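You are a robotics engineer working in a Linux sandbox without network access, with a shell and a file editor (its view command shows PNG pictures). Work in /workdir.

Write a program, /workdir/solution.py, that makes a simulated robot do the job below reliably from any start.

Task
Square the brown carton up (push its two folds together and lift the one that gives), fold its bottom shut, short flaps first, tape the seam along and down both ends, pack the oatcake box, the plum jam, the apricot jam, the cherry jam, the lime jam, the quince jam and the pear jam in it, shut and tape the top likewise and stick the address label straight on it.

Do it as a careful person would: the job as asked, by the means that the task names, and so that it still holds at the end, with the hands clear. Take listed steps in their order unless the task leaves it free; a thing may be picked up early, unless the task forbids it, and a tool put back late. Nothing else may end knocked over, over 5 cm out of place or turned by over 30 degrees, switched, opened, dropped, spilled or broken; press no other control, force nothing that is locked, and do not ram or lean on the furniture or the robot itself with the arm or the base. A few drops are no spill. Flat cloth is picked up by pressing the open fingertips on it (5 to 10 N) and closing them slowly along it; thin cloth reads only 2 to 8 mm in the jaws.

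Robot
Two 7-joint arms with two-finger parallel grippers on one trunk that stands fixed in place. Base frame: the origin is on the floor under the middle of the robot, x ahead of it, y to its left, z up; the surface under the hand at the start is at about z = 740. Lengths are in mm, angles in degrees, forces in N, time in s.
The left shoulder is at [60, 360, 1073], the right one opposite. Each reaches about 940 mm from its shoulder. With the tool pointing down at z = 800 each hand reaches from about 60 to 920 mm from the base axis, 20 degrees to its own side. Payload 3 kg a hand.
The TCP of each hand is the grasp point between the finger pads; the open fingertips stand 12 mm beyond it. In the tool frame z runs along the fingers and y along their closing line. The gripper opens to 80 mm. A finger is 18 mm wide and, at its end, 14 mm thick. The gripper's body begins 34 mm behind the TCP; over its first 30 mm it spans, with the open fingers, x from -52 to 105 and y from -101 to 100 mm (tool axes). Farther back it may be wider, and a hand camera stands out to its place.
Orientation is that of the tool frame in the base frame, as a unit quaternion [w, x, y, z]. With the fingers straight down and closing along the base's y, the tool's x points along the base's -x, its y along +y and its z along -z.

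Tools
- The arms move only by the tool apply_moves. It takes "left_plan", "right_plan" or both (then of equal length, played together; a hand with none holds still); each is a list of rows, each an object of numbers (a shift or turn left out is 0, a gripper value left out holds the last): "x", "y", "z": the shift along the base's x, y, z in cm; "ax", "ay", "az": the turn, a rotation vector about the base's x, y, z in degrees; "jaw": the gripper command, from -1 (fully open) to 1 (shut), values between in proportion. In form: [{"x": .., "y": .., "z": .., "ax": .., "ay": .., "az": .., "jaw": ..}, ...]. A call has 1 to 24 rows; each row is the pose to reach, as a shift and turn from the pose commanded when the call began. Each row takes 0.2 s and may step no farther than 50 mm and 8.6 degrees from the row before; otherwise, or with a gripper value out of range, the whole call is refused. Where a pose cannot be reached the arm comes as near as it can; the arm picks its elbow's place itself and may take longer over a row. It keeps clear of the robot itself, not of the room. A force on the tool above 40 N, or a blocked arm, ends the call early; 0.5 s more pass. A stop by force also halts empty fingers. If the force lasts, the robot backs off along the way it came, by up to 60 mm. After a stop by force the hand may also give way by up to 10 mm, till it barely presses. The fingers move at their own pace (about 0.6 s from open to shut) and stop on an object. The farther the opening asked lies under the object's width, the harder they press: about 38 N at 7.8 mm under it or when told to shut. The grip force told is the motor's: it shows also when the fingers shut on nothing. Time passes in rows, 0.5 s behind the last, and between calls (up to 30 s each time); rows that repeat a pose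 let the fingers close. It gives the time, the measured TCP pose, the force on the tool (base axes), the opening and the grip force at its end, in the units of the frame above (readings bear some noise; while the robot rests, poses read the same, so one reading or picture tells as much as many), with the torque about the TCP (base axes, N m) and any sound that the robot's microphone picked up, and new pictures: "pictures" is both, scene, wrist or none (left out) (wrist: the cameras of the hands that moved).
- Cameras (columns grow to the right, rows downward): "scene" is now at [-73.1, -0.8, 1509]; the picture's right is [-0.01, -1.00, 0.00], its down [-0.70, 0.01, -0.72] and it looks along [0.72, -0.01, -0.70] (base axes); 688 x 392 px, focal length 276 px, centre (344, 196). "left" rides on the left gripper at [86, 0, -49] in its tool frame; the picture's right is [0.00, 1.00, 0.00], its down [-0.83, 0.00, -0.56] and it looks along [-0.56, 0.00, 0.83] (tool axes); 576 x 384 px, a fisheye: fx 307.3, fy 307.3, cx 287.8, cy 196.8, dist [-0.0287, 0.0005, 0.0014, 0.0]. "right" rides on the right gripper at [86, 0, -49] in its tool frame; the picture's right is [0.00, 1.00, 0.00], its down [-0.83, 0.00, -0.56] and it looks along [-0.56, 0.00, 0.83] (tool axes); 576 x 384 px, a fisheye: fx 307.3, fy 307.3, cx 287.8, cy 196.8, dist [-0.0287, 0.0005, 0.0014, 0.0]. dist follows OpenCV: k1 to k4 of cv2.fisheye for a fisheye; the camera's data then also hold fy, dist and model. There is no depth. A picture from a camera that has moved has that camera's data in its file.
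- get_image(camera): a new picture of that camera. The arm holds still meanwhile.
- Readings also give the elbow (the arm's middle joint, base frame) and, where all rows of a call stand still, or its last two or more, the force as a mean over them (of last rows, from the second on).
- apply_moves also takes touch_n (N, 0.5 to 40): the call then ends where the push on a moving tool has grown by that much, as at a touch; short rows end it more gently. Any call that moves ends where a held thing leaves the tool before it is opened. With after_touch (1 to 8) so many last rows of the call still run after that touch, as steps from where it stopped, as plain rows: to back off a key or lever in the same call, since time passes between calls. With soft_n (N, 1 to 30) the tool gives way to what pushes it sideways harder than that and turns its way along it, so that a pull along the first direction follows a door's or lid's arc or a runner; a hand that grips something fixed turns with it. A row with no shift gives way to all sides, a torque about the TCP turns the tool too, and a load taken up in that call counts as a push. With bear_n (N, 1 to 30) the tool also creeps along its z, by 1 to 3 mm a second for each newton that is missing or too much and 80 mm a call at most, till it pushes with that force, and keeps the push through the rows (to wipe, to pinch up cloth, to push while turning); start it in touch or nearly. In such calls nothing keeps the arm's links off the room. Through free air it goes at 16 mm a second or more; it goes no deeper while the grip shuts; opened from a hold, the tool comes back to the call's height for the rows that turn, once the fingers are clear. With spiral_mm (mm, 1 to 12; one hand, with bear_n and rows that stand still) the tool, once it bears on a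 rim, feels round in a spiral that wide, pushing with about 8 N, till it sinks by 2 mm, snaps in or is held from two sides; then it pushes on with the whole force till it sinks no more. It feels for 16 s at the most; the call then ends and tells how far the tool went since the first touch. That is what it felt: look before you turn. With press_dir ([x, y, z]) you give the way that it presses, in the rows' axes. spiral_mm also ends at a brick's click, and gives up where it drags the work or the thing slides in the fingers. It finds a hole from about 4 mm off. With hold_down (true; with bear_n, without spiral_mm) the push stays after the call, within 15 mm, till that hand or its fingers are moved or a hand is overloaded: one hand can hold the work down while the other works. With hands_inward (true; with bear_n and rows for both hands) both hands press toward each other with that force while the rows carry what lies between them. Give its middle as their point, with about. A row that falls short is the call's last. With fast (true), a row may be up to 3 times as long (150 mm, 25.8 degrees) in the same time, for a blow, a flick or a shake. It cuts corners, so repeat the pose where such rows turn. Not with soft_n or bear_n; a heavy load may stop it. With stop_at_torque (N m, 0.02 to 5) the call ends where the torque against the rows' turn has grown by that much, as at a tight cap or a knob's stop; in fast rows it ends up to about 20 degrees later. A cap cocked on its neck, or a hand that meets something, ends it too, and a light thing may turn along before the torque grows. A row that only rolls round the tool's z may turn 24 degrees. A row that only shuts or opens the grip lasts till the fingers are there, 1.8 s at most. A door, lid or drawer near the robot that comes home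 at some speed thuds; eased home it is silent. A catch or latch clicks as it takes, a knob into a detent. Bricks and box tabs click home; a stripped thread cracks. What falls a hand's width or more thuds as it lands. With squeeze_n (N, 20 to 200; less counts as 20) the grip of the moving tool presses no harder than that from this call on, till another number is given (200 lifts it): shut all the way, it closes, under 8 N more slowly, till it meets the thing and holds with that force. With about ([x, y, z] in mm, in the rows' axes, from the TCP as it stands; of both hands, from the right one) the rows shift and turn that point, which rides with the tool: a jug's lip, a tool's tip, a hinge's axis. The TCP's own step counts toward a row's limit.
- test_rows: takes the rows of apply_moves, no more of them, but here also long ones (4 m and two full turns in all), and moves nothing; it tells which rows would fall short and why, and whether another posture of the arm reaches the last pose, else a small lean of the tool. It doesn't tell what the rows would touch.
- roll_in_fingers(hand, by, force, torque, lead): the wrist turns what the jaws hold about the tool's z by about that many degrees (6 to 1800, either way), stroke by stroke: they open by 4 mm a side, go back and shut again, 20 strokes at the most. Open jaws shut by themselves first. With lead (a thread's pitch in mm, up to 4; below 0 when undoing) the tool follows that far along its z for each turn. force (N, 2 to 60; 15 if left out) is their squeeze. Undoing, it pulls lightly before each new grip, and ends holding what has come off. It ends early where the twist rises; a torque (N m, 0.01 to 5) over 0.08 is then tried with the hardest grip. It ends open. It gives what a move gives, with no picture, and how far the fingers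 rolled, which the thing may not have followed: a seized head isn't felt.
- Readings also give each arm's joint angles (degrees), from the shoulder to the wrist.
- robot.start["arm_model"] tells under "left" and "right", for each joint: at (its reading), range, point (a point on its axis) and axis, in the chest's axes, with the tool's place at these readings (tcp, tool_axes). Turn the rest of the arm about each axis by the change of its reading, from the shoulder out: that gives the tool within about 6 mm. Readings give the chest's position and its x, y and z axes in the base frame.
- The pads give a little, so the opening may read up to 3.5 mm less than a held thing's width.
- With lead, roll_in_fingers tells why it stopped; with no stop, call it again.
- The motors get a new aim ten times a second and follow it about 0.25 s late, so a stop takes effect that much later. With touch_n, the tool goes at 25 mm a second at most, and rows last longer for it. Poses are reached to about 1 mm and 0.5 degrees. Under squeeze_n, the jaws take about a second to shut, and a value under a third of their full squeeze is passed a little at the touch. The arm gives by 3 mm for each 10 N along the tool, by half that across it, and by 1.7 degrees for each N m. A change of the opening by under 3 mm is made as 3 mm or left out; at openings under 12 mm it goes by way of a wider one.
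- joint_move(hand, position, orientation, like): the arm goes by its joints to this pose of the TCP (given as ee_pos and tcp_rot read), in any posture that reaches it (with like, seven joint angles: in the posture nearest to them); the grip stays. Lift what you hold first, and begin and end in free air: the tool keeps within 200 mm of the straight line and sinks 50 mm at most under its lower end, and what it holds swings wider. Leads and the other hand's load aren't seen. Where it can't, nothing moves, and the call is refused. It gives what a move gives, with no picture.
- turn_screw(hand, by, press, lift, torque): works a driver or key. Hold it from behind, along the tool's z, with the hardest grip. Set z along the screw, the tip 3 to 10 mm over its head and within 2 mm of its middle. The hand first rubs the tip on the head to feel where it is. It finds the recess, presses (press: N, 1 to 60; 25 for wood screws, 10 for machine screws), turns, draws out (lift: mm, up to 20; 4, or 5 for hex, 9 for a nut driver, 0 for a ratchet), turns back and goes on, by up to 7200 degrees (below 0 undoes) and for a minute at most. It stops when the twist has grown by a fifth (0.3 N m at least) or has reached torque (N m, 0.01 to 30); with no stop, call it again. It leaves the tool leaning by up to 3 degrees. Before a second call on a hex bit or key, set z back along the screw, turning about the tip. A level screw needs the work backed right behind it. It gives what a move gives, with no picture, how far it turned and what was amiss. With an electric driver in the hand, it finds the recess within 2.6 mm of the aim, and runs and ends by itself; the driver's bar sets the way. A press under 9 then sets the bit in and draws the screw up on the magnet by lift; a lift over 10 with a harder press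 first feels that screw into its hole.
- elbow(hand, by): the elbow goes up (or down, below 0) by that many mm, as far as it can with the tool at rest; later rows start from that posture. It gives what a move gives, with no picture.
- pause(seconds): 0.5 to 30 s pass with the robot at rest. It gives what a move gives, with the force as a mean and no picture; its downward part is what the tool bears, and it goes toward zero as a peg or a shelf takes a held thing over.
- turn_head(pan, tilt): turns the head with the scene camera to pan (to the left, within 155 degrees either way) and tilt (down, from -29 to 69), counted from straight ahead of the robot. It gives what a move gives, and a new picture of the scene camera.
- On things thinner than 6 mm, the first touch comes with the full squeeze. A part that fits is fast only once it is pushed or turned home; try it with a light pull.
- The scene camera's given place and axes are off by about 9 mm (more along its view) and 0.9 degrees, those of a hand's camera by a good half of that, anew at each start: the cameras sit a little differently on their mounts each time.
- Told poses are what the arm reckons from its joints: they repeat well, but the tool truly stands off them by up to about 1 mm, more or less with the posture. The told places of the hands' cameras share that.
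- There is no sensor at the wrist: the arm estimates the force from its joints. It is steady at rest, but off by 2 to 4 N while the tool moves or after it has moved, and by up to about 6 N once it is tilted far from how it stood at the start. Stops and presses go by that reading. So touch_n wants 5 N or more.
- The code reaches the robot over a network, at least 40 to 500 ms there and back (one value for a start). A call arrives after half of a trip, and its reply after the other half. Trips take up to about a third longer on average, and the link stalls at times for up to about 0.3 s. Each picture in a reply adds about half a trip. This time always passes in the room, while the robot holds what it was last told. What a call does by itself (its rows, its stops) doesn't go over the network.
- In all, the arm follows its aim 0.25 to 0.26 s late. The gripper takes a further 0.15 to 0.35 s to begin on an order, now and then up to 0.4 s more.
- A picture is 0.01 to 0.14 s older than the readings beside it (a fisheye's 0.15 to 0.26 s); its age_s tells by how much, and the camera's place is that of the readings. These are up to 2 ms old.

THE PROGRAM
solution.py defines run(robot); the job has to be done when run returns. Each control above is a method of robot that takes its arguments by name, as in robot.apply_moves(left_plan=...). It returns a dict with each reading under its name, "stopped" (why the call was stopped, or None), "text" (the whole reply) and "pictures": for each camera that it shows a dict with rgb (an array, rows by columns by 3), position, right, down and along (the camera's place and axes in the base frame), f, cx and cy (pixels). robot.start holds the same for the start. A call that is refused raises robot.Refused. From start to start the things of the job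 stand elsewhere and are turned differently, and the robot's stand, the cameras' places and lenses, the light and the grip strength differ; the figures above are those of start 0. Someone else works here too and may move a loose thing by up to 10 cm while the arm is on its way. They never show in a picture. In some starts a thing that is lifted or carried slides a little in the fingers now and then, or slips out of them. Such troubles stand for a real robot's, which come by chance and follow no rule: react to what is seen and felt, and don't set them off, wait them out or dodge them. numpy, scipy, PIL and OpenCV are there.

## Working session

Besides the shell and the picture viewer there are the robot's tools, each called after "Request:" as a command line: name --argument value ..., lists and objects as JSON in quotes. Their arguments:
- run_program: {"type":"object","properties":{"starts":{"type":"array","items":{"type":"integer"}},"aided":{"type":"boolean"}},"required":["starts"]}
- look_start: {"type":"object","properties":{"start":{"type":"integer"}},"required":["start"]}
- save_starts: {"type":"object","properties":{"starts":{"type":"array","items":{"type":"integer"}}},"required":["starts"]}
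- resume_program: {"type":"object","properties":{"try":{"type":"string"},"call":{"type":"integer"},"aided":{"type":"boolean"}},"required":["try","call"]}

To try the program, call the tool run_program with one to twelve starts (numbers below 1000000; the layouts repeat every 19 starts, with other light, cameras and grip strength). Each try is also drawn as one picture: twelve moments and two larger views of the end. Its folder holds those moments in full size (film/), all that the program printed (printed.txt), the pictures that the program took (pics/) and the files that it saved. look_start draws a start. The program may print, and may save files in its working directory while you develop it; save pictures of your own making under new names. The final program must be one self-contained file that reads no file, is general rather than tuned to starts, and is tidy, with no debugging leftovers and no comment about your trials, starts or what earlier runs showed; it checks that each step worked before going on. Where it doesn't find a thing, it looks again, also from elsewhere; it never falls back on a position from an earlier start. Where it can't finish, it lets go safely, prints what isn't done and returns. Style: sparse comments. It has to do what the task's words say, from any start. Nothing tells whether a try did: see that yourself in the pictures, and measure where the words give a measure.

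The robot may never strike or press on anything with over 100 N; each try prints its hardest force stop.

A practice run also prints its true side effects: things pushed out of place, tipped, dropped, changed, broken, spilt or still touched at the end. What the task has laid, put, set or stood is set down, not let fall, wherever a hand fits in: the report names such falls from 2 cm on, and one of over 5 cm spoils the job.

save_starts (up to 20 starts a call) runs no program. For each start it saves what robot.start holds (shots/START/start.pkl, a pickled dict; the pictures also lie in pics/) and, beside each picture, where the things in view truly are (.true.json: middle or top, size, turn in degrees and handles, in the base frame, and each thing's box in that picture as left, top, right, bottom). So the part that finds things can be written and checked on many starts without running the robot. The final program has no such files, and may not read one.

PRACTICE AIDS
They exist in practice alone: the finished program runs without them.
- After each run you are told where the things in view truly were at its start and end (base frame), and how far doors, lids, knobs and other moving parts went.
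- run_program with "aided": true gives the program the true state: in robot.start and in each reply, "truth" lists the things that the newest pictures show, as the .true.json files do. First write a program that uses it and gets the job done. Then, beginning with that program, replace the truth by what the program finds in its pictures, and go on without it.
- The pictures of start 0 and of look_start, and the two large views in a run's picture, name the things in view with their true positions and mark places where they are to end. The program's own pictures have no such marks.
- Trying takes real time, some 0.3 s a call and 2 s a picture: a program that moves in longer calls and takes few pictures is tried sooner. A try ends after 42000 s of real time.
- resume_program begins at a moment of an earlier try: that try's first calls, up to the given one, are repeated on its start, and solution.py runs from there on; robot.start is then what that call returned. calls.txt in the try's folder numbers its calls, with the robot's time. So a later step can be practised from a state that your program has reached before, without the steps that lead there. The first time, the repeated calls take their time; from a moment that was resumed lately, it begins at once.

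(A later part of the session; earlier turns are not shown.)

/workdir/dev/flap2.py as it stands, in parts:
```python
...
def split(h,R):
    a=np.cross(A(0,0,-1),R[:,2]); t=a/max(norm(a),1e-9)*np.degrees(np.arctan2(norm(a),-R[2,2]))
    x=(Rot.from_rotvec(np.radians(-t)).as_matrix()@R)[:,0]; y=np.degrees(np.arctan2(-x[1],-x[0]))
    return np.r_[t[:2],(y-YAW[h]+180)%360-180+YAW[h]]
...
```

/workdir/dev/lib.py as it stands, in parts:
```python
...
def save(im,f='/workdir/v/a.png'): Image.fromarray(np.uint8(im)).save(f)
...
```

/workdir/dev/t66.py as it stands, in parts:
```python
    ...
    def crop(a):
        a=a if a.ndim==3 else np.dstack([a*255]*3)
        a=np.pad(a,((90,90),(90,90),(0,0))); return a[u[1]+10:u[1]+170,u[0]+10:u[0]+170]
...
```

Request:
run_program --starts '[150,151,152,153,154,155,156,158,159,160]' --aided false

```text
start 150: the program ran to its end; ended at 1139 s after 513 calls; force stops 0; side effects: none; picture: runs/127_start150/film.png
truly, at the start (base frame, mm): oatcake box middle [714.0, 481.0, 770.0], turned 71.0 degrees; brown carton inside top [629.0, 118.0, 828.0], turned -85.0 degrees; plum jam middle [614.0, 305.0, 772.0], turned -117.0 degrees; apricot jam middle [632.0, 418.0, 772.0], turned -79.0 degrees; cherry jam middle [704.0, 311.0, 772.0], turned 168.0 degrees; lime jam middle [598.0, -223.0, 772.0], turned 133.0 degrees; quince jam middle [613.0, -436.0, 772.0], turned -84.0 degrees; pear jam middle [715.0, -196.0, 772.0], turned -102.0 degrees; address label middle [908.0, 235.0, 815.0], turned -86.0 degrees; brown carton left bottom flap middle [581.0, 149.0, 749.0], turned to 0.0 degrees (shut 90.0, open 0.0); brown carton back bottom flap middle [595.0, -56.0, 752.0], turned to 0.0 degrees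 (shut 90.0, open 0.0); brown carton back wall middle [688.0, -47.0, 752.0], turned to 178.0 degrees (shut 90.0, open 0.0); brown carton front bottom flap middle [580.0, 114.0, 742.0], turned to 0.0 degrees (shut 90.0, open 0.0); brown carton left wall middle [670.0, 157.0, 749.0], turned to 2.0 degrees (shut 90.0, open 0.0); brown carton back top flap middle [782.0, -39.0, 752.0], turned to 0.0 degrees (shut 90.0, open 0.0); brown carton left top flap middle [760.0, 165.0, 749.0], turned to 0.0 degrees (shut 90.0, open 0.0)
truly, at the end (base frame, mm): brown carton middle [708.0, -46.0, 792.0], turned -100.0 degrees; address label middle [668.0, -40.0, 845.0], turned 170.0 degrees; brown carton right top flap middle [609.0, -109.0, 839.0], turned to 89.8 degrees (shut 90.0, open 0.0); brown carton right wall middle [601.0, -151.0, 792.0], turned to 89.9 degrees (shut 90.0, open 0.0); brown carton back top flap middle [579.0, -24.0, 843.0], turned to 90.1 degrees (shut 90.0, open 0.0); brown carton front top flap middle [665.0, -39.0, 843.0], turned to 90.1 degrees (shut 90.0, open 0.0); brown carton back wall middle [537.0, -16.0, 792.0], turned to 90.1 degrees (shut 90.0, open 0.0); brown carton left wall middle [644.0, 89.0, 792.0], turned to 89.9 degrees (shut 90.0, open 0.0); brown carton left top flap middle [636.0, 46.0, 839.0], turned to 89.8 degrees (shut 90.0, open 0.0); blue tape gun middle [828.0, -364.0, 769.0], turned 28.0 degrees
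truly, parts that move: brown carton left bottom flap turns from 90 (shut) to 0 (open) degrees: 0 at the start, 0 to 101.7 on the way, 89.7 at the end; brown carton back bottom flap turns from 90 (shut) to 0 (open) degrees: 0 at the start, 0 to 90.3 on the way, 90 at the end; brown carton back wall turns from 90 (shut) to 0 (open) degrees: 178 at the start, 45.2 to 178 on the way, 90.1 at the end; brown carton front bottom flap turns from 90 (shut) to 0 (open) degrees: 0 at the start, 0 to 90.3 on the way, 90 at the end; brown carton left wall turns from 90 (shut) to 0 (open) degrees: 2 at the start, 2 to 134.8 on the way, 89.9 at the end; brown carton back top flap turns from 90 (shut) to 0 (open) degrees: 0 at the start, -39.5 to 90.2 on the way, 90.1 at the end; brown carton left top flap turns from 90 (shut) to 0 (open) degrees: 0 at the start, -111.4 to 101.6 on the way, 89.8 at the end; brown carton front top flap turns from 90 (shut) to 0 (open) degrees: 0 at the start, -41.6 to 90.1 on the way, 90.1 at the end
The carton is packed, taped and labelled.

start 151: the program ran to its end; ended at 1309 s after 531 calls; force stops 0; side effects: none; picture: runs/127_start151/film.png
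truly, at the start (base frame, mm): brown carton middle [709.0, 76.0, 742.0], turned -82.0 degrees; oatcake box middle [593.0, 427.0, 770.0], turned 117.0 degrees; brown carton inside top [665.0, 70.0, 828.0], turned -82.0 degrees; plum jam middle [741.0, 314.0, 772.0], turned 152.0 degrees; apricot jam middle [816.0, 455.0, 772.0], turned 134.0 degrees; cherry jam middle [610.0, 269.0, 772.0], turned -159.0 degrees; lime jam middle [604.0, -282.0, 772.0], turned -90.0 degrees; quince jam middle [587.0, -358.0, 772.0], turned -133.0 degrees; pear jam middle [683.0, -286.0, 772.0], turned -107.0 degrees; address label middle [849.0, 312.0, 815.0], turned -93.0 degrees; brown carton back bottom flap middle [640.0, -105.0, 752.0], turned to 0.0 degrees (shut 90.0, open 0.0); brown carton back wall middle [733.0, -92.0, 752.0], turned to 178.0 degrees (shut 90.0, open 0.0); brown carton back top flap middle [826.0, -79.0, 752.0], turned to 0.0 degrees (shut 90.0, open 0.0); brown carton front bottom flap middle [616.0, 64.0, 742.0], turned to 0.0 degrees (shut 90.0, open 0.0); brown carton left bottom flap middle [616.0, 99.0, 749.0], turned to 0.0 degrees (shut 90.0, open 0.0); brown carton left wall middle [705.0, 111.0, 749.0], turned to 2.0 degrees (shut 90.0, open 0.0)
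truly, at the end (base frame, mm): brown carton middle [704.0, -43.0, 792.0], turned -100.0 degrees; address label middle [660.0, -42.0, 845.0], turned 170.0 degrees; brown carton right top flap middle [605.0, -106.0, 839.0], turned to 89.9 degrees (shut 90.0, open 0.0); brown carton right wall middle [598.0, -148.0, 792.0], turned to 89.9 degrees (shut 90.0, open 0.0); brown carton left top flap middle [632.0, 49.0, 839.0], turned to 89.9 degrees (shut 90.0, open 0.0); brown carton left wall middle [639.0, 92.0, 792.0], turned to 89.9 degrees (shut 90.0, open 0.0); brown carton back top flap middle [575.0, -21.0, 843.0], turned to 90.1 degrees (shut 90.0, open 0.0); brown carton front top flap middle [662.0, -36.0, 843.0], turned to 90.1 degrees (shut 90.0, open 0.0); blue tape gun middle [810.0, -424.0, 769.0], turned 9.0 degrees; brown carton back wall middle [533.0, -14.0, 792.0], turned to 90.1 degrees (shut 90.0, open 0.0); label feeder middle [875.0, 311.0, 777.0], turned -93.0 degrees
truly, parts that move: brown carton back bottom flap turns from 90 (shut) to 0 (open) degrees: 0 at the start, 0 to 90.1 on the way, 90 at the end; brown carton back wall turns from 90 (shut) to 0 (open) degrees: 178 at the start, 45 to 178 on the way, 90.1 at the end; brown carton back top flap turns from 90 (shut) to 0 (open) degrees: 0 at the start, -39.6 to 90.3 on the way, 90.1 at the end; brown carton front bottom flap turns from 90 (shut) to 0 (open) degrees: 0 at the start, 0 to 90.3 on the way, 90 at the end; brown carton left bottom flap turns from 90 (shut) to 0 (open) degrees: 0 at the start, 0 to 101.3 on the way, 89.7 at the end; brown carton left wall turns from 90 (shut) to 0 (open) degrees: 2 at the start, 2 to 135 on the way, 89.9 at the end; brown carton left top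 flap turns from 90 (shut) to 0 (open) degrees: 0 at the start, -110.6 to 101.5 on the way, 89.9 at the end; brown carton front top flap turns from 90 (shut) to 0 (open) degrees: 0 at the start, -41 to 90.2 on the way, 90.1 at the end
The carton is packed, taped and labelled.

start 152: the program ran to its end; ended at 1234 s after 582 calls; force stops 0; side effects: none; picture: runs/127_start152/film.png
truly, at the start (base frame, mm): oatcake box middle [719.0, 250.0, 770.0], turned 57.0 degrees; brown carton inside top [675.0, 70.0, 828.0], turned -90.0 degrees; plum jam middle [765.0, 368.0, 772.0], turned 77.0 degrees; apricot jam middle [563.0, 234.0, 772.0], turned 22.0 degrees; cherry jam middle [625.0, 432.0, 772.0], turned -41.0 degrees; lime jam middle [599.0, -341.0, 772.0], turned 100.0 degrees; quince jam middle [593.0, -466.0, 772.0], turned -20.0 degrees; pear jam middle [690.0, -287.0, 772.0], turned -75.0 degrees; address label middle [845.0, 295.0, 815.0], turned -90.0 degrees; brown carton back bottom flap middle [626.0, -100.0, 752.0], turned to 0.0 degrees (shut 90.0, open 0.0); brown carton back wall middle [720.0, -100.0, 752.0], turned to 178.0 degrees (shut 90.0, open 0.0); brown carton left bottom flap middle [630.0, 105.0, 749.0], turned to 0.0 degrees (shut 90.0, open 0.0); brown carton front bottom flap middle [626.0, 70.0, 742.0], turned to 0.0 degrees (shut 90.0, open 0.0); brown carton back top flap middle [814.0, -100.0, 752.0], turned to 0.0 degrees (shut 90.0, open 0.0); brown carton left wall middle [720.0, 105.0, 749.0], turned to 2.0 degrees (shut 90.0, open 0.0)
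truly, at the end (base frame, mm): brown carton middle [706.0, -43.0, 792.0], turned -100.0 degrees; address label middle [665.0, -37.0, 845.0], turned 170.0 degrees; brown carton right top flap middle [606.0, -104.0, 839.0], turned to 89.9 degrees (shut 90.0, open 0.0); brown carton right wall middle [599.0, -147.0, 792.0], turned to 89.9 degrees (shut 90.0, open 0.0); brown carton left top flap middle [635.0, 50.0, 839.0], turned to 89.9 degrees (shut 90.0, open 0.0); brown carton left wall middle [642.0, 93.0, 792.0], turned to 89.9 degrees (shut 90.0, open 0.0); brown carton back top flap middle [578.0, -19.0, 843.0], turned to 90.2 degrees (shut 90.0, open 0.0); brown carton front top flap middle [663.0, -35.0, 843.0], turned to 90.2 degrees (shut 90.0, open 0.0); brown carton back wall middle [535.0, -12.0, 792.0], turned to 90.1 degrees (shut 90.0, open 0.0); blue tape gun middle [827.0, -379.0, 769.0], turned 4.0 degrees; label feeder middle [871.0, 295.0, 777.0], turned -90.0 degrees
truly, parts that move: brown carton back bottom flap turns from 90 (shut) to 0 (open) degrees: 0 at the start, 0 to 90 on the way, 90 at the end; brown carton back wall turns from 90 (shut) to 0 (open) degrees: 178 at the start, 45 to 178 on the way, 90.1 at the end; brown carton left bottom flap turns from 90 (shut) to 0 (open) degrees: 0 at the start, 0 to 101.6 on the way, 89.7 at the end; brown carton front bottom flap turns from 90 (shut) to 0 (open) degrees: 0 at the start, 0 to 90.1 on the way, 90 at the end; brown carton back top flap turns from 90 (shut) to 0 (open) degrees: 0 at the start, -39.3 to 90.3 on the way, 90.2 at the end; brown carton left wall turns from 90 (shut) to 0 (open) degrees: 2 at the start, 2 to 135 on the way, 89.9 at the end; brown carton left top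 flap turns from 90 (shut) to 0 (open) degrees: 0 at the start, -110.5 to 101.6 on the way, 89.9 at the end; brown carton right bottom flap turns from 90 (shut) to 0 (open) degrees: -0 at the start, -0 to 100.9 on the way, 89.7 at the end
The carton is packed, taped and labelled.

start 153: the program ran to its end; ended at 1242 s after 510 calls; force stops 0; side effects: none; picture: runs/127_start153/film.png
truly, at the start (base frame, mm): brown carton middle [706.0, 50.0, 742.0], turned -90.0 degrees; oatcake box middle [757.0, 382.0, 770.0], turned -108.0 degrees; brown carton inside top [661.0, 50.0, 828.0], turned -90.0 degrees; plum jam middle [760.0, 281.0, 772.0], turned -65.0 degrees; apricot jam middle [591.0, 350.0, 772.0], turned -82.0 degrees; cherry jam middle [689.0, 275.0, 772.0], turned 2.0 degrees; lime jam middle [620.0, -370.0, 772.0], turned -77.0 degrees; quince jam middle [569.0, -447.0, 772.0], turned 28.0 degrees; pear jam middle [690.0, -287.0, 772.0], turned -75.0 degrees; address label middle [845.0, 295.0, 815.0], turned -90.0 degrees; brown carton back bottom flap middle [611.0, -120.0, 752.0], turned to 0.0 degrees (shut 90.0, open 0.0); label feeder middle [871.0, 295.0, 777.0], turned -90.0 degrees; brown carton left bottom flap middle [616.0, 85.0, 749.0], turned to 0.0 degrees (shut 90.0, open 0.0); brown carton left wall middle [706.0, 85.0, 749.0], turned to 2.0 degrees (shut 90.0, open 0.0); brown carton front bottom flap middle [612.0, 50.0, 742.0], turned to 0.0 degrees (shut 90.0, open 0.0); brown carton back wall middle [705.0, -120.0, 752.0], turned to 178.0 degrees (shut 90.0, open 0.0)
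truly, at the end (base frame, mm): brown carton middle [704.0, -40.0, 792.0], turned -100.0 degrees; address label middle [660.0, -46.0, 845.0], turned 170.0 degrees; brown carton right top flap middle [605.0, -103.0, 839.0], turned to 89.8 degrees (shut 90.0, open 0.0); brown carton right wall middle [598.0, -146.0, 792.0], turned to 89.9 degrees (shut 90.0, open 0.0); brown carton left top flap middle [631.0, 52.0, 839.0], turned to 89.8 degrees (shut 90.0, open 0.0); brown carton left wall middle [638.0, 95.0, 792.0], turned to 89.9 degrees (shut 90.0, open 0.0); brown carton back top flap middle [575.0, -18.0, 843.0], turned to 90.1 degrees (shut 90.0, open 0.0); brown carton front top flap middle [661.0, -33.0, 843.0], turned to 90.1 degrees (shut 90.0, open 0.0); brown carton back wall middle [532.0, -11.0, 792.0], turned to 90.1 degrees (shut 90.0, open 0.0); blue tape gun middle [832.0, -370.0, 769.0], turned 11.0 degrees; label feeder middle [871.0, 295.0, 777.0], turned -90.0 degrees
truly, parts that move: brown carton back bottom flap turns from 90 (shut) to 0 (open) degrees: 0 at the start, 0 to 90.2 on the way, 90 at the end; brown carton left bottom flap turns from 90 (shut) to 0 (open) degrees: 0 at the start, 0 to 101.9 on the way, 89.7 at the end; brown carton left wall turns from 90 (shut) to 0 (open) degrees: 2 at the start, 2 to 135 on the way, 89.9 at the end; brown carton front bottom flap turns from 90 (shut) to 0 (open) degrees: 0 at the start, 0 to 90.3 on the way, 90 at the end; brown carton back wall turns from 90 (shut) to 0 (open) degrees: 178 at the start, 45 to 178 on the way, 90.1 at the end; brown carton back top flap turns from 90 (shut) to 0 (open) degrees: 0 at the start, -37.3 to 90.1 on the way, 90.1 at the end; brown carton left top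 flap turns from 90 (shut) to 0 (open) degrees: 0 at the start, -111.2 to 102 on the way, 89.8 at the end; brown carton right bottom flap turns from 90 (shut) to 0 (open) degrees: -0 at the start, -0 to 100.4 on the way, 89.7 at the end
The carton is packed, taped and labelled.

start 154: the program ran to its end; ended at 1181 s after 506 calls; force stops 0; side effects: none; picture: runs/127_start154/film.png
truly, at the start (base frame, mm): brown carton middle [720.0, 70.0, 742.0], turned -90.0 degrees; oatcake box middle [702.0, 441.0, 770.0], turned 43.0 degrees; brown carton inside top [675.0, 70.0, 828.0], turned -90.0 degrees; plum jam middle [598.0, 283.0, 772.0], turned 46.0 degrees; apricot jam middle [742.0, 327.0, 772.0], turned -59.0 degrees; cherry jam middle [753.0, 247.0, 772.0], turned 27.0 degrees; lime jam middle [595.0, -256.0, 772.0], turned 14.0 degrees; quince jam middle [587.0, -429.0, 772.0], turned 86.0 degrees; pear jam middle [690.0, -287.0, 772.0], turned -75.0 degrees; address label middle [845.0, 295.0, 815.0], turned -90.0 degrees; brown carton back bottom flap middle [626.0, -100.0, 752.0], turned to 0.0 degrees (shut 90.0, open 0.0); brown carton back wall middle [720.0, -100.0, 752.0], turned to 178.0 degrees (shut 90.0, open 0.0); brown carton front bottom flap middle [626.0, 70.0, 742.0], turned to 0.0 degrees (shut 90.0, open 0.0); brown carton back top flap middle [814.0, -100.0, 752.0], turned to 0.0 degrees (shut 90.0, open 0.0); brown carton left bottom flap middle [630.0, 105.0, 749.0], turned to 0.0 degrees (shut 90.0, open 0.0); brown carton left wall middle [720.0, 105.0, 749.0], turned to 2.0 degrees (shut 90.0, open 0.0)
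truly, at the end (base frame, mm): brown carton middle [703.0, -43.0, 792.0], turned -100.0 degrees; address label middle [660.0, -36.0, 845.0], turned 170.0 degrees; brown carton right top flap middle [604.0, -105.0, 839.0], turned to 89.9 degrees (shut 90.0, open 0.0); brown carton right wall middle [596.0, -147.0, 792.0], turned to 89.8 degrees (shut 90.0, open 0.0); brown carton left top flap middle [632.0, 50.0, 839.0], turned to 89.9 degrees (shut 90.0, open 0.0); brown carton left wall middle [639.0, 93.0, 792.0], turned to 89.8 degrees (shut 90.0, open 0.0); brown carton back top flap middle [575.0, -20.0, 843.0], turned to 90.2 degrees (shut 90.0, open 0.0); brown carton front top flap middle [661.0, -35.0, 843.0], turned to 90.2 degrees (shut 90.0, open 0.0); brown carton back wall middle [532.0, -12.0, 792.0], turned to 90.2 degrees (shut 90.0, open 0.0); blue tape gun middle [832.0, -368.0, 769.0], turned 11.0 degrees; label feeder middle [871.0, 295.0, 777.0], turned -90.0 degrees
truly, parts that move: brown carton back bottom flap turns from 90 (shut) to 0 (open) degrees: 0 at the start, 0 to 90.2 on the way, 90 at the end; brown carton back wall turns from 90 (shut) to 0 (open) degrees: 178 at the start, 45 to 178 on the way, 90.2 at the end; brown carton front bottom flap turns from 90 (shut) to 0 (open) degrees: 0 at the start, 0 to 90.3 on the way, 90 at the end; brown carton back top flap turns from 90 (shut) to 0 (open) degrees: 0 at the start, -39.2 to 90.3 on the way, 90.2 at the end; brown carton left bottom flap turns from 90 (shut) to 0 (open) degrees: 0 at the start, 0 to 101.9 on the way, 89.7 at the end; brown carton left wall turns from 90 (shut) to 0 (open) degrees: 2 at the start, 2 to 135 on the way, 89.8 at the end; brown carton left top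 flap turns from 90 (shut) to 0 (open) degrees: 0 at the start, -111.8 to 101.7 on the way, 89.9 at the end; brown carton right bottom flap turns from 90 (shut) to 0 (open) degrees: -0 at the start, -0 to 100.7 on the way, 89.7 at the end
The carton is packed, taped and labelled.

start 155: the program ran to its end; ended at 1221 s after 525 calls; force stops 0; side effects: none; picture: runs/127_start155/film.png
truly, at the start (base frame, mm): brown carton middle [689.0, 77.0, 742.0], turned -90.0 degrees; oatcake box middle [792.0, 326.0, 770.0], turned 31.0 degrees; brown carton inside top [644.0, 77.0, 828.0], turned -90.0 degrees; plum jam middle [791.0, 431.0, 772.0], turned -152.0 degrees; apricot jam middle [599.0, 344.0, 772.0], turned -104.0 degrees; cherry jam middle [680.0, 261.0, 772.0], turned 135.0 degrees; lime jam middle [598.0, -289.0, 772.0], turned -91.0 degrees; quince jam middle [630.0, -396.0, 772.0], turned -7.0 degrees; pear jam middle [684.0, -254.0, 772.0], turned -79.0 degrees; address label middle [940.0, 268.0, 815.0], turned -81.0 degrees; brown carton back bottom flap middle [595.0, -93.0, 752.0], turned to 0.0 degrees (shut 90.0, open 0.0); brown carton left bottom flap middle [598.0, 112.0, 749.0], turned to 0.0 degrees (shut 90.0, open 0.0); brown carton back wall middle [689.0, -93.0, 752.0], turned to 178.0 degrees (shut 90.0, open 0.0); brown carton left wall middle [688.0, 112.0, 749.0], turned to 2.0 degrees (shut 90.0, open 0.0); brown carton front bottom flap middle [595.0, 77.0, 742.0], turned to 0.0 degrees (shut 90.0, open 0.0); brown carton back top flap middle [783.0, -92.0, 752.0], turned to 0.0 degrees (shut 90.0, open 0.0)
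truly, at the end (base frame, mm): brown carton middle [710.0, -46.0, 792.0], turned -100.0 degrees; address label middle [666.0, -41.0, 845.0], turned 170.0 degrees; brown carton right top flap middle [611.0, -108.0, 839.0], turned to 89.9 degrees (shut 90.0, open 0.0); brown carton right wall middle [603.0, -151.0, 792.0], turned to 89.9 degrees (shut 90.0, open 0.0); brown carton left top flap middle [638.0, 46.0, 839.0], turned to 89.9 degrees (shut 90.0, open 0.0); brown carton left wall middle [646.0, 89.0, 792.0], turned to 89.9 degrees (shut 90.0, open 0.0); brown carton back top flap middle [581.0, -23.0, 843.0], turned to 90.2 degrees (shut 90.0, open 0.0); brown carton front top flap middle [667.0, -39.0, 843.0], turned to 90.2 degrees (shut 90.0, open 0.0); brown carton back wall middle [539.0, -16.0, 792.0], turned to 90.1 degrees (shut 90.0, open 0.0); blue tape gun middle [859.0, -356.0, 769.0], turned 0.0 degrees
truly, parts that move: brown carton back bottom flap turns from 90 (shut) to 0 (open) degrees: 0 at the start, 0 to 90.2 on the way, 90 at the end; brown carton left bottom flap turns from 90 (shut) to 0 (open) degrees: 0 at the start, 0 to 101.9 on the way, 89.7 at the end; brown carton back wall turns from 90 (shut) to 0 (open) degrees: 178 at the start, 45 to 178 on the way, 90.1 at the end; brown carton left wall turns from 90 (shut) to 0 (open) degrees: 2 at the start, 2 to 135 on the way, 89.9 at the end; brown carton front bottom flap turns from 90 (shut) to 0 (open) degrees: 0 at the start, 0 to 90.2 on the way, 90 at the end; brown carton back top flap turns from 90 (shut) to 0 (open) degrees: 0 at the start, -40.4 to 90.3 on the way, 90.2 at the end; brown carton left top flap turns from 90 (shut) to 0 (open) degrees: 0 at the start,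 -111.7 to 101 on the way, 89.9 at the end; brown carton right bottom flap turns from 90 (shut) to 0 (open) degrees: -0 at the start, -0 to 101.1 on the way, 89.7 at the end
The carton is packed, taped and labelled.

start 156: the program ran to its end; ended at 1151 s after 525 calls; force stops 0; side effects: none; picture: runs/127_start156/film.png
truly, at the start (base frame, mm): oatcake box middle [758.0, 281.0, 770.0], turned -168.0 degrees; brown carton inside top [675.0, 120.0, 828.0], turned -90.0 degrees; plum jam middle [640.0, 406.0, 772.0], turned 178.0 degrees; apricot jam middle [551.0, 381.0, 772.0], turned 174.0 degrees; cherry jam middle [608.0, 544.0, 772.0], turned 68.0 degrees; lime jam middle [584.0, -194.0, 772.0], turned 36.0 degrees; quince jam middle [609.0, -327.0, 772.0], turned -90.0 degrees; pear jam middle [786.0, -193.0, 772.0], turned -55.0 degrees; address label middle [825.0, 399.0, 815.0], turned -84.0 degrees; brown carton back wall middle [720.0, -50.0, 752.0], turned to 178.0 degrees (shut 90.0, open 0.0); brown carton back bottom flap middle [626.0, -50.0, 752.0], turned to 0.0 degrees (shut 90.0, open 0.0); brown carton right bottom flap middle [630.0, -85.0, 745.0], turned to -0.0 degrees (shut 90.0, open 0.0); brown carton back top flap middle [814.0, -50.0, 752.0], turned to 0.0 degrees (shut 90.0, open 0.0); brown carton left bottom flap middle [630.0, 155.0, 749.0], turned to 0.0 degrees (shut 90.0, open 0.0); brown carton front bottom flap middle [626.0, 120.0, 742.0], turned to 0.0 degrees (shut 90.0, open 0.0); brown carton left wall middle [720.0, 155.0, 749.0], turned to 2.0 degrees (shut 90.0, open 0.0)
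truly, at the end (base frame, mm): brown carton middle [708.0, -47.0, 792.0], turned -100.0 degrees; address label middle [666.0, -45.0, 845.0], turned 170.0 degrees; brown carton right top flap middle [609.0, -109.0, 839.0], turned to 89.8 degrees (shut 90.0, open 0.0); brown carton right wall middle [601.0, -152.0, 792.0], turned to 89.9 degrees (shut 90.0, open 0.0); brown carton back top flap middle [580.0, -24.0, 843.0], turned to 90.0 degrees (shut 90.0, open 0.0); brown carton front top flap middle [666.0, -39.0, 843.0], turned to 90.0 degrees (shut 90.0, open 0.0); brown carton back wall middle [537.0, -16.0, 792.0], turned to 90.1 degrees (shut 90.0, open 0.0); brown carton left wall middle [644.0, 88.0, 792.0], turned to 89.9 degrees (shut 90.0, open 0.0); brown carton left top flap middle [637.0, 46.0, 839.0], turned to 89.8 degrees (shut 90.0, open 0.0); label feeder middle [851.0, 402.0, 777.0], turned -84.0 degrees; blue tape gun middle [850.0, -351.0, 769.0], turned 14.0 degrees
truly, parts that move: brown carton back wall turns from 90 (shut) to 0 (open) degrees: 178 at the start, 45.2 to 178 on the way, 90.1 at the end; brown carton back bottom flap turns from 90 (shut) to 0 (open) degrees: 0 at the start, 0 to 90.1 on the way, 90 at the end; brown carton right bottom flap turns from 90 (shut) to 0 (open) degrees: -0 at the start, -0 to 100.8 on the way, 89.7 at the end; brown carton back top flap turns from 90 (shut) to 0 (open) degrees: 0 at the start, -39 to 90.1 on the way, 90 at the end; brown carton left bottom flap turns from 90 (shut) to 0 (open) degrees: 0 at the start, 0 to 101.6 on the way, 89.7 at the end; brown carton front bottom flap turns from 90 (shut) to 0 (open) degrees: 0 at the start, 0 to 90.1 on the way, 90 at the end; brown carton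 left wall turns from 90 (shut) to 0 (open) degrees: 2 at the start, 2 to 134.8 on the way, 89.9 at the end; brown carton left top flap turns from 90 (shut) to 0 (open) degrees: 0 at the start, -111.2 to 101.6 on the way, 89.8 at the end
The carton is packed, taped and labelled.

start 158: the program ran to its end; ended at 1097 s after 517 calls; force stops 0; side effects: none; picture: runs/127_start158/film.png
truly, at the start (base frame, mm): brown carton middle [720.0, 70.0, 742.0], turned -90.0 degrees; oatcake box middle [779.0, 420.0, 770.0], turned -142.0 degrees; brown carton inside top [675.0, 70.0, 828.0], turned -90.0 degrees; plum jam middle [603.0, 416.0, 772.0], turned 20.0 degrees; apricot jam middle [761.0, 245.0, 772.0], turned -80.0 degrees; cherry jam middle [673.0, 249.0, 772.0], turned -170.0 degrees; lime jam middle [611.0, -329.0, 772.0], turned 79.0 degrees; quince jam middle [556.0, -448.0, 772.0], turned 168.0 degrees; pear jam middle [690.0, -287.0, 772.0], turned -75.0 degrees; address label middle [845.0, 295.0, 815.0], turned -90.0 degrees; brown carton back bottom flap middle [626.0, -100.0, 752.0], turned to 0.0 degrees (shut 90.0, open 0.0); brown carton back wall middle [720.0, -100.0, 752.0], turned to 178.0 degrees (shut 90.0, open 0.0); brown carton back top flap middle [814.0, -100.0, 752.0], turned to 0.0 degrees (shut 90.0, open 0.0); brown carton left bottom flap middle [630.0, 105.0, 749.0], turned to 0.0 degrees (shut 90.0, open 0.0); brown carton front bottom flap middle [626.0, 70.0, 742.0], turned to 0.0 degrees (shut 90.0, open 0.0); brown carton left wall middle [720.0, 105.0, 749.0], turned to 2.0 degrees (shut 90.0, open 0.0)
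truly, at the end (base frame, mm): brown carton middle [708.0, -44.0, 792.0], turned -100.0 degrees; address label middle [671.0, -42.0, 845.0], turned 171.0 degrees; brown carton right top flap middle [608.0, -107.0, 839.0], turned to 89.9 degrees (shut 90.0, open 0.0); brown carton right wall middle [600.0, -149.0, 792.0], turned to 89.9 degrees (shut 90.0, open 0.0); brown carton left top flap middle [636.0, 48.0, 839.0], turned to 89.9 degrees (shut 90.0, open 0.0); brown carton left wall middle [644.0, 91.0, 792.0], turned to 89.9 degrees (shut 90.0, open 0.0); brown carton front top flap middle [665.0, -37.0, 843.0], turned to 90.2 degrees (shut 90.0, open 0.0); brown carton back top flap middle [579.0, -22.0, 843.0], turned to 90.2 degrees (shut 90.0, open 0.0); blue tape gun middle [831.0, -370.0, 769.0], turned 11.0 degrees; brown carton back wall middle [537.0, -14.0, 792.0], turned to 90.1 degrees (shut 90.0, open 0.0); label feeder middle [871.0, 295.0, 777.0], turned -90.0 degrees
truly, parts that move: brown carton back bottom flap turns from 90 (shut) to 0 (open) degrees: 0 at the start, 0 to 90.1 on the way, 90 at the end; brown carton back wall turns from 90 (shut) to 0 (open) degrees: 178 at the start, 45.3 to 178 on the way, 90.1 at the end; brown carton back top flap turns from 90 (shut) to 0 (open) degrees: 0 at the start, -39.1 to 90.3 on the way, 90.2 at the end; brown carton left bottom flap turns from 90 (shut) to 0 (open) degrees: 0 at the start, 0 to 101.5 on the way, 89.7 at the end; brown carton front bottom flap turns from 90 (shut) to 0 (open) degrees: 0 at the start, 0 to 90 on the way, 90 at the end; brown carton left wall turns from 90 (shut) to 0 (open) degrees: 2 at the start, 2 to 134.7 on the way, 89.9 at the end; brown carton right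 bottom flap turns from 90 (shut) to 0 (open) degrees: -0 at the start, -0 to 100.5 on the way, 89.7 at the end; brown carton left top flap turns from 90 (shut) to 0 (open) degrees: 0 at the start, -112.4 to 101.6 on the way, 89.9 at the end
The carton is packed, taped and labelled.

start 159: the program ran to its end; ended at 1139 s after 526 calls; force stops 0; side effects: none; picture: runs/127_start159/film.png
truly, at the start (base frame, mm): oatcake box middle [751.0, 294.0, 770.0], turned 87.0 degrees; brown carton inside top [661.0, 62.0, 828.0], turned -92.0 degrees; plum jam middle [617.0, 341.0, 772.0], turned 11.0 degrees; apricot jam middle [612.0, 468.0, 772.0], turned 172.0 degrees; cherry jam middle [640.0, 241.0, 772.0], turned 33.0 degrees; lime jam middle [604.0, -287.0, 772.0], turned -53.0 degrees; quince jam middle [634.0, -403.0, 772.0], turned 3.0 degrees; pear jam middle [792.0, -257.0, 772.0], turned -75.0 degrees; address label middle [892.0, 294.0, 815.0], turned -61.0 degrees; brown carton back bottom flap middle [607.0, -106.0, 752.0], turned to 0.0 degrees (shut 90.0, open 0.0); brown carton right bottom flap middle [610.0, -141.0, 745.0], turned to -0.0 degrees (shut 90.0, open 0.0); brown carton back wall middle [701.0, -109.0, 752.0], turned to 178.0 degrees (shut 90.0, open 0.0); brown carton front bottom flap middle [612.0, 64.0, 742.0], turned to 0.0 degrees (shut 90.0, open 0.0); brown carton back top flap middle [794.0, -112.0, 752.0], turned to 0.0 degrees (shut 90.0, open 0.0); brown carton left bottom flap middle [617.0, 99.0, 749.0], turned to 0.0 degrees (shut 90.0, open 0.0); brown carton left wall middle [707.0, 96.0, 749.0], turned to 2.0 degrees (shut 90.0, open 0.0)
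truly, at the end (base frame, mm): brown carton middle [710.0, -42.0, 792.0], turned -100.0 degrees; address label middle [666.0, -45.0, 845.0], turned 170.0 degrees; brown carton right top flap middle [611.0, -105.0, 839.0], turned to 89.8 degrees (shut 90.0, open 0.0); brown carton right wall middle [604.0, -147.0, 792.0], turned to 89.9 degrees (shut 90.0, open 0.0); brown carton left top flap middle [638.0, 50.0, 839.0], turned to 89.8 degrees (shut 90.0, open 0.0); brown carton left wall middle [645.0, 93.0, 792.0], turned to 89.9 degrees (shut 90.0, open 0.0); brown carton back top flap middle [582.0, -20.0, 843.0], turned to 90.0 degrees (shut 90.0, open 0.0); brown carton front top flap middle [668.0, -35.0, 843.0], turned to 90.1 degrees (shut 90.0, open 0.0); brown carton back wall middle [539.0, -13.0, 792.0], turned to 90.1 degrees (shut 90.0, open 0.0); label feeder middle [914.0, 306.0, 777.0], turned -61.0 degrees; blue tape gun middle [883.0, -380.0, 769.0], turned -7.0 degrees
truly, parts that move: brown carton back bottom flap turns from 90 (shut) to 0 (open) degrees: 0 at the start, 0 to 90.1 on the way, 90 at the end; brown carton right bottom flap turns from 90 (shut) to 0 (open) degrees: -0 at the start, -0 to 101.2 on the way, 89.7 at the end; brown carton back wall turns from 90 (shut) to 0 (open) degrees: 178 at the start, 45 to 178 on the way, 90.1 at the end; brown carton front bottom flap turns from 90 (shut) to 0 (open) degrees: 0 at the start, 0 to 90.1 on the way, 90 at the end; brown carton back top flap turns from 90 (shut) to 0 (open) degrees: 0 at the start, -38.8 to 90.1 on the way, 90 at the end; brown carton left bottom flap turns from 90 (shut) to 0 (open) degrees: 0 at the start, 0 to 101.4 on the way, 89.7 at the end; brown carton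 left wall turns from 90 (shut) to 0 (open) degrees: 2 at the start, 2 to 135 on the way, 89.9 at the end; brown carton left top flap turns from 90 (shut) to 0 (open) degrees: 0 at the start, -111.8 to 101.8 on the way, 89.8 at the end
The carton is packed, taped and labelled.

start 160: the program ran to its end; ended at 1239 s after 566 calls; force stops 0; side effects: none; picture: runs/127_start160/film.png
truly, at the start (base frame, mm): oatcake box middle [715.0, 450.0, 770.0], turned -6.0 degrees; brown carton inside top [675.0, 170.0, 828.0], turned -90.0 degrees; plum jam middle [703.0, 516.0, 772.0], turned -88.0 degrees; apricot jam middle [584.0, 451.0, 772.0], turned 2.0 degrees; cherry jam middle [720.0, 356.0, 772.0], turned -169.0 degrees; lime jam middle [598.0, -366.0, 772.0], turned -56.0 degrees; quince jam middle [588.0, -277.0, 772.0], turned -42.0 degrees; pear jam middle [690.0, -187.0, 772.0], turned -75.0 degrees; address label middle [845.0, 395.0, 815.0], turned -90.0 degrees; brown carton right bottom flap middle [630.0, -35.0, 745.0], turned to -0.0 degrees (shut 90.0, open 0.0); brown carton back bottom flap middle [626.0, 0.0, 752.0], turned to 0.0 degrees (shut 90.0, open 0.0); brown carton back wall middle [720.0, 0.0, 752.0], turned to 178.0 degrees (shut 90.0, open 0.0); brown carton back top flap middle [814.0, 0.0, 752.0], turned to 0.0 degrees (shut 90.0, open 0.0); brown carton front bottom flap middle [626.0, 170.0, 742.0], turned to 0.0 degrees (shut 90.0, open 0.0); blue tape gun middle [834.0, -271.0, 769.0], turned 10.0 degrees; brown carton left bottom flap middle [630.0, 205.0, 749.0], turned to 0.0 degrees (shut 90.0, open 0.0)
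truly, at the end (base frame, mm): brown carton middle [708.0, -45.0, 792.0], turned -100.0 degrees; address label middle [668.0, -41.0, 845.0], turned 170.0 degrees; brown carton right top flap middle [609.0, -107.0, 839.0], turned to 89.9 degrees (shut 90.0, open 0.0); brown carton right wall middle [601.0, -149.0, 792.0], turned to 89.9 degrees (shut 90.0, open 0.0); brown carton back top flap middle [580.0, -22.0, 843.0], turned to 90.2 degrees (shut 90.0, open 0.0); brown carton front top flap middle [666.0, -37.0, 843.0], turned to 90.2 degrees (shut 90.0, open 0.0); brown carton back wall middle [537.0, -14.0, 792.0], turned to 90.1 degrees (shut 90.0, open 0.0); brown carton left top flap middle [637.0, 48.0, 839.0], turned to 89.9 degrees (shut 90.0, open 0.0); brown carton left wall middle [644.0, 91.0, 792.0], turned to 89.9 degrees (shut 90.0, open 0.0); blue tape gun middle [838.0, -270.0, 769.0], turned 10.0 degrees; label feeder middle [871.0, 395.0, 777.0], turned -90.0 degrees
truly, parts that move: brown carton right bottom flap turns from 90 (shut) to 0 (open) degrees: -0 at the start, -0 to 100.7 on the way, 89.7 at the end; brown carton back bottom flap turns from 90 (shut) to 0 (open) degrees: 0 at the start, 0 to 90.1 on the way, 90 at the end; brown carton back wall turns from 90 (shut) to 0 (open) degrees: 178 at the start, 45 to 178 on the way, 90.1 at the end; brown carton back top flap turns from 90 (shut) to 0 (open) degrees: 0 at the start, -38.1 to 90.3 on the way, 90.2 at the end; brown carton front bottom flap turns from 90 (shut) to 0 (open) degrees: 0 at the start, 0 to 90.2 on the way, 90 at the end; brown carton left bottom flap turns from 90 (shut) to 0 (open) degrees: 0 at the start, 0 to 101.6 on the way, 89.7 at the end; brown carton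 left wall turns from 90 (shut) to 0 (open) degrees: 2 at the start, 2 to 135 on the way, 89.9 at the end; brown carton left top flap turns from 90 (shut) to 0 (open) degrees: 0 at the start, -112.1 to 101.3 on the way, 89.9 at the end
The carton is packed, taped and labelled.
```

```bash
cp /workdir/solution.py /workdir/src_127/solution_127.py; cd /workdir; ls runs/127_start150 runs/127_start150/film; ls runs/127_start150/pics | tail -12; cat dev/sheet.py
```

```text
runs/127_start150:
calls.txt
film
film.png
pics
printed.txt
solution.py

runs/127_start150/film:
00_0s.png
01_34s.png
02_77s.png
03_134s.png
04_191s.png
05_273s.png
06_382s.png
07_523s.png
08_678s.png
09_842s.png
10_994s.png
11_1139s.png
551_left.json
551_left.png
552_right.json
552_right.png
566_left.json
566_left.png
567_right.json
567_right.png
570_left.json
570_left.png
571_right.json
571_right.png
import sys
from PIL import Image,ImageDraw
# sheet.py cols scale files...
cols=int(sys.argv[1]); sc=float(sys.argv[2]); ims=[]
for f in sys.argv[3:]:
    f,*c=f.split('@'); f=sorted(__import__('glob').glob(f))[-1]; a=Image.open(f).convert('RGB')
    if c: a=a.crop(tuple(map(int,c[0].split(','))))
    a=a.resize((int(a.width*sc),int(a.height*sc)),Image.LANCZOS); ImageDraw.Draw(a).text((3,3),f.split('/')[-1],fill=(255,255,0)); ims.append(a)
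w=max(a.width for a in ims);h=max(a.height for a in ims)
W=Image.new('RGB',(w*min(cols,len(ims)),h*((len(ims)+cols-1)//cols)))
for i,a in enumerate(ims): W.paste(a,((i%cols)*w,(i//cols)*h))
W.save('/workdir/v/a.png')
```

View /workdir/runs/127_start152/film.png

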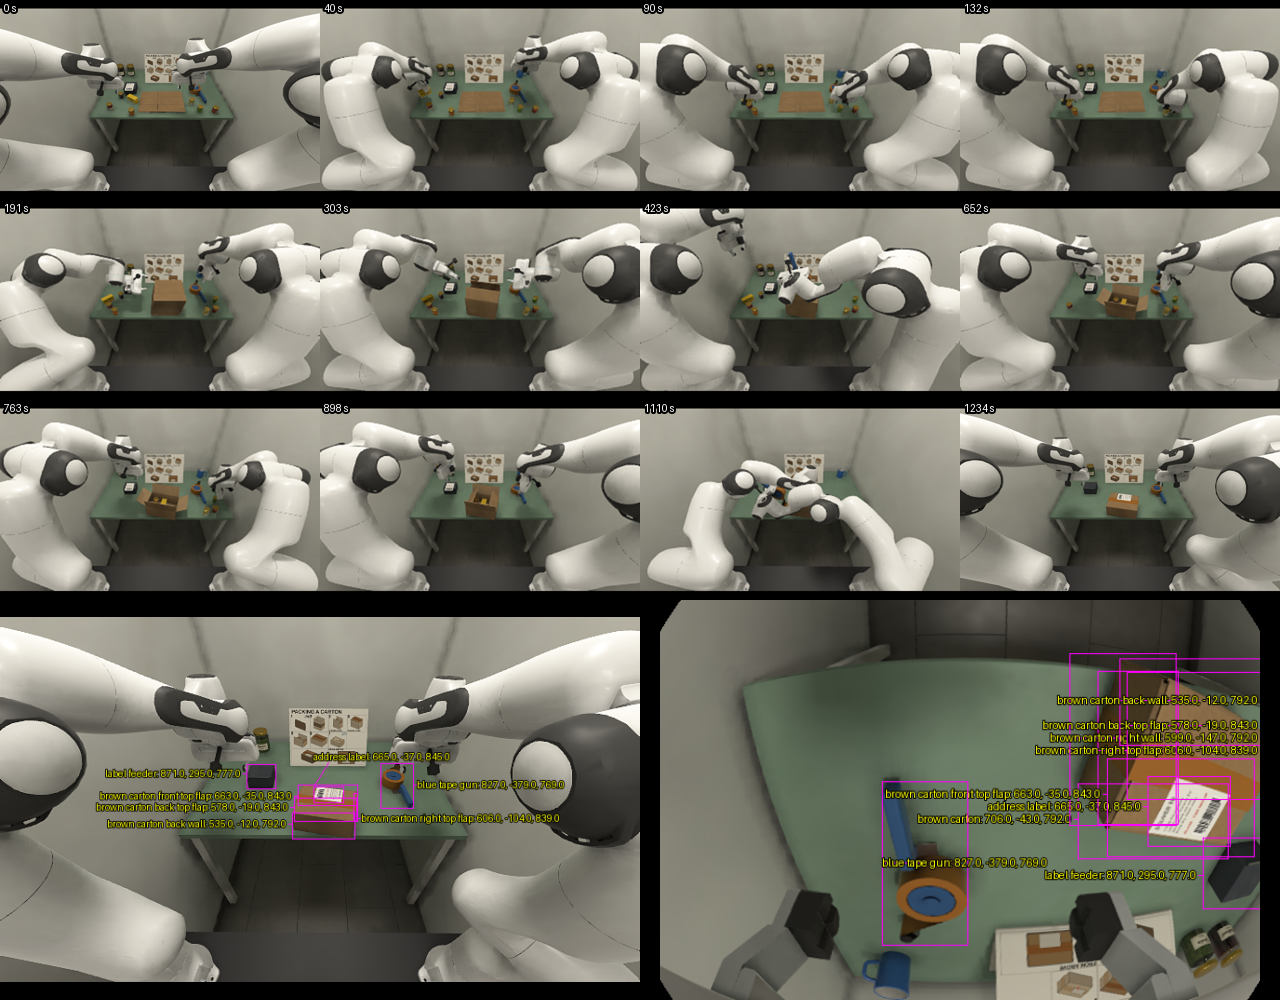

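```bash
cd /workdir; cat > dev/ends.py <<'E'
import sys,glob
from PIL import Image,ImageDraw
runs=sorted(glob.glob(f'/workdir/runs/{sys.argv[1]}_*')); W=Image.new('RGB',(4*380,250*((len(runs)+1)//2)))
for i,r in enumerate(runs):
    for j,c in enumerate(('left','right')):
        f=sorted(glob.glob(f'{r}/pics/*_{c}.png'),key=lambda f:int(f.split('/')[-1].split('_')[0]))[-2]
        a=Image.open(f).convert('RGB').crop((130,20,446,228)).resize((380,250),Image.LANCZOS).point(lambda v:min(255,int(v*1.35)))
        ImageDraw.Draw(a).text((3,3),r.split('/')[-1]+' '+c,fill=(255,255,0)); W.paste(a,((2*(i%2)+j)*380,(i//2)*250))
W.save('/workdir/v/a.png')
E
python3 dev/ends.py 127
```

```text
(no output)
```

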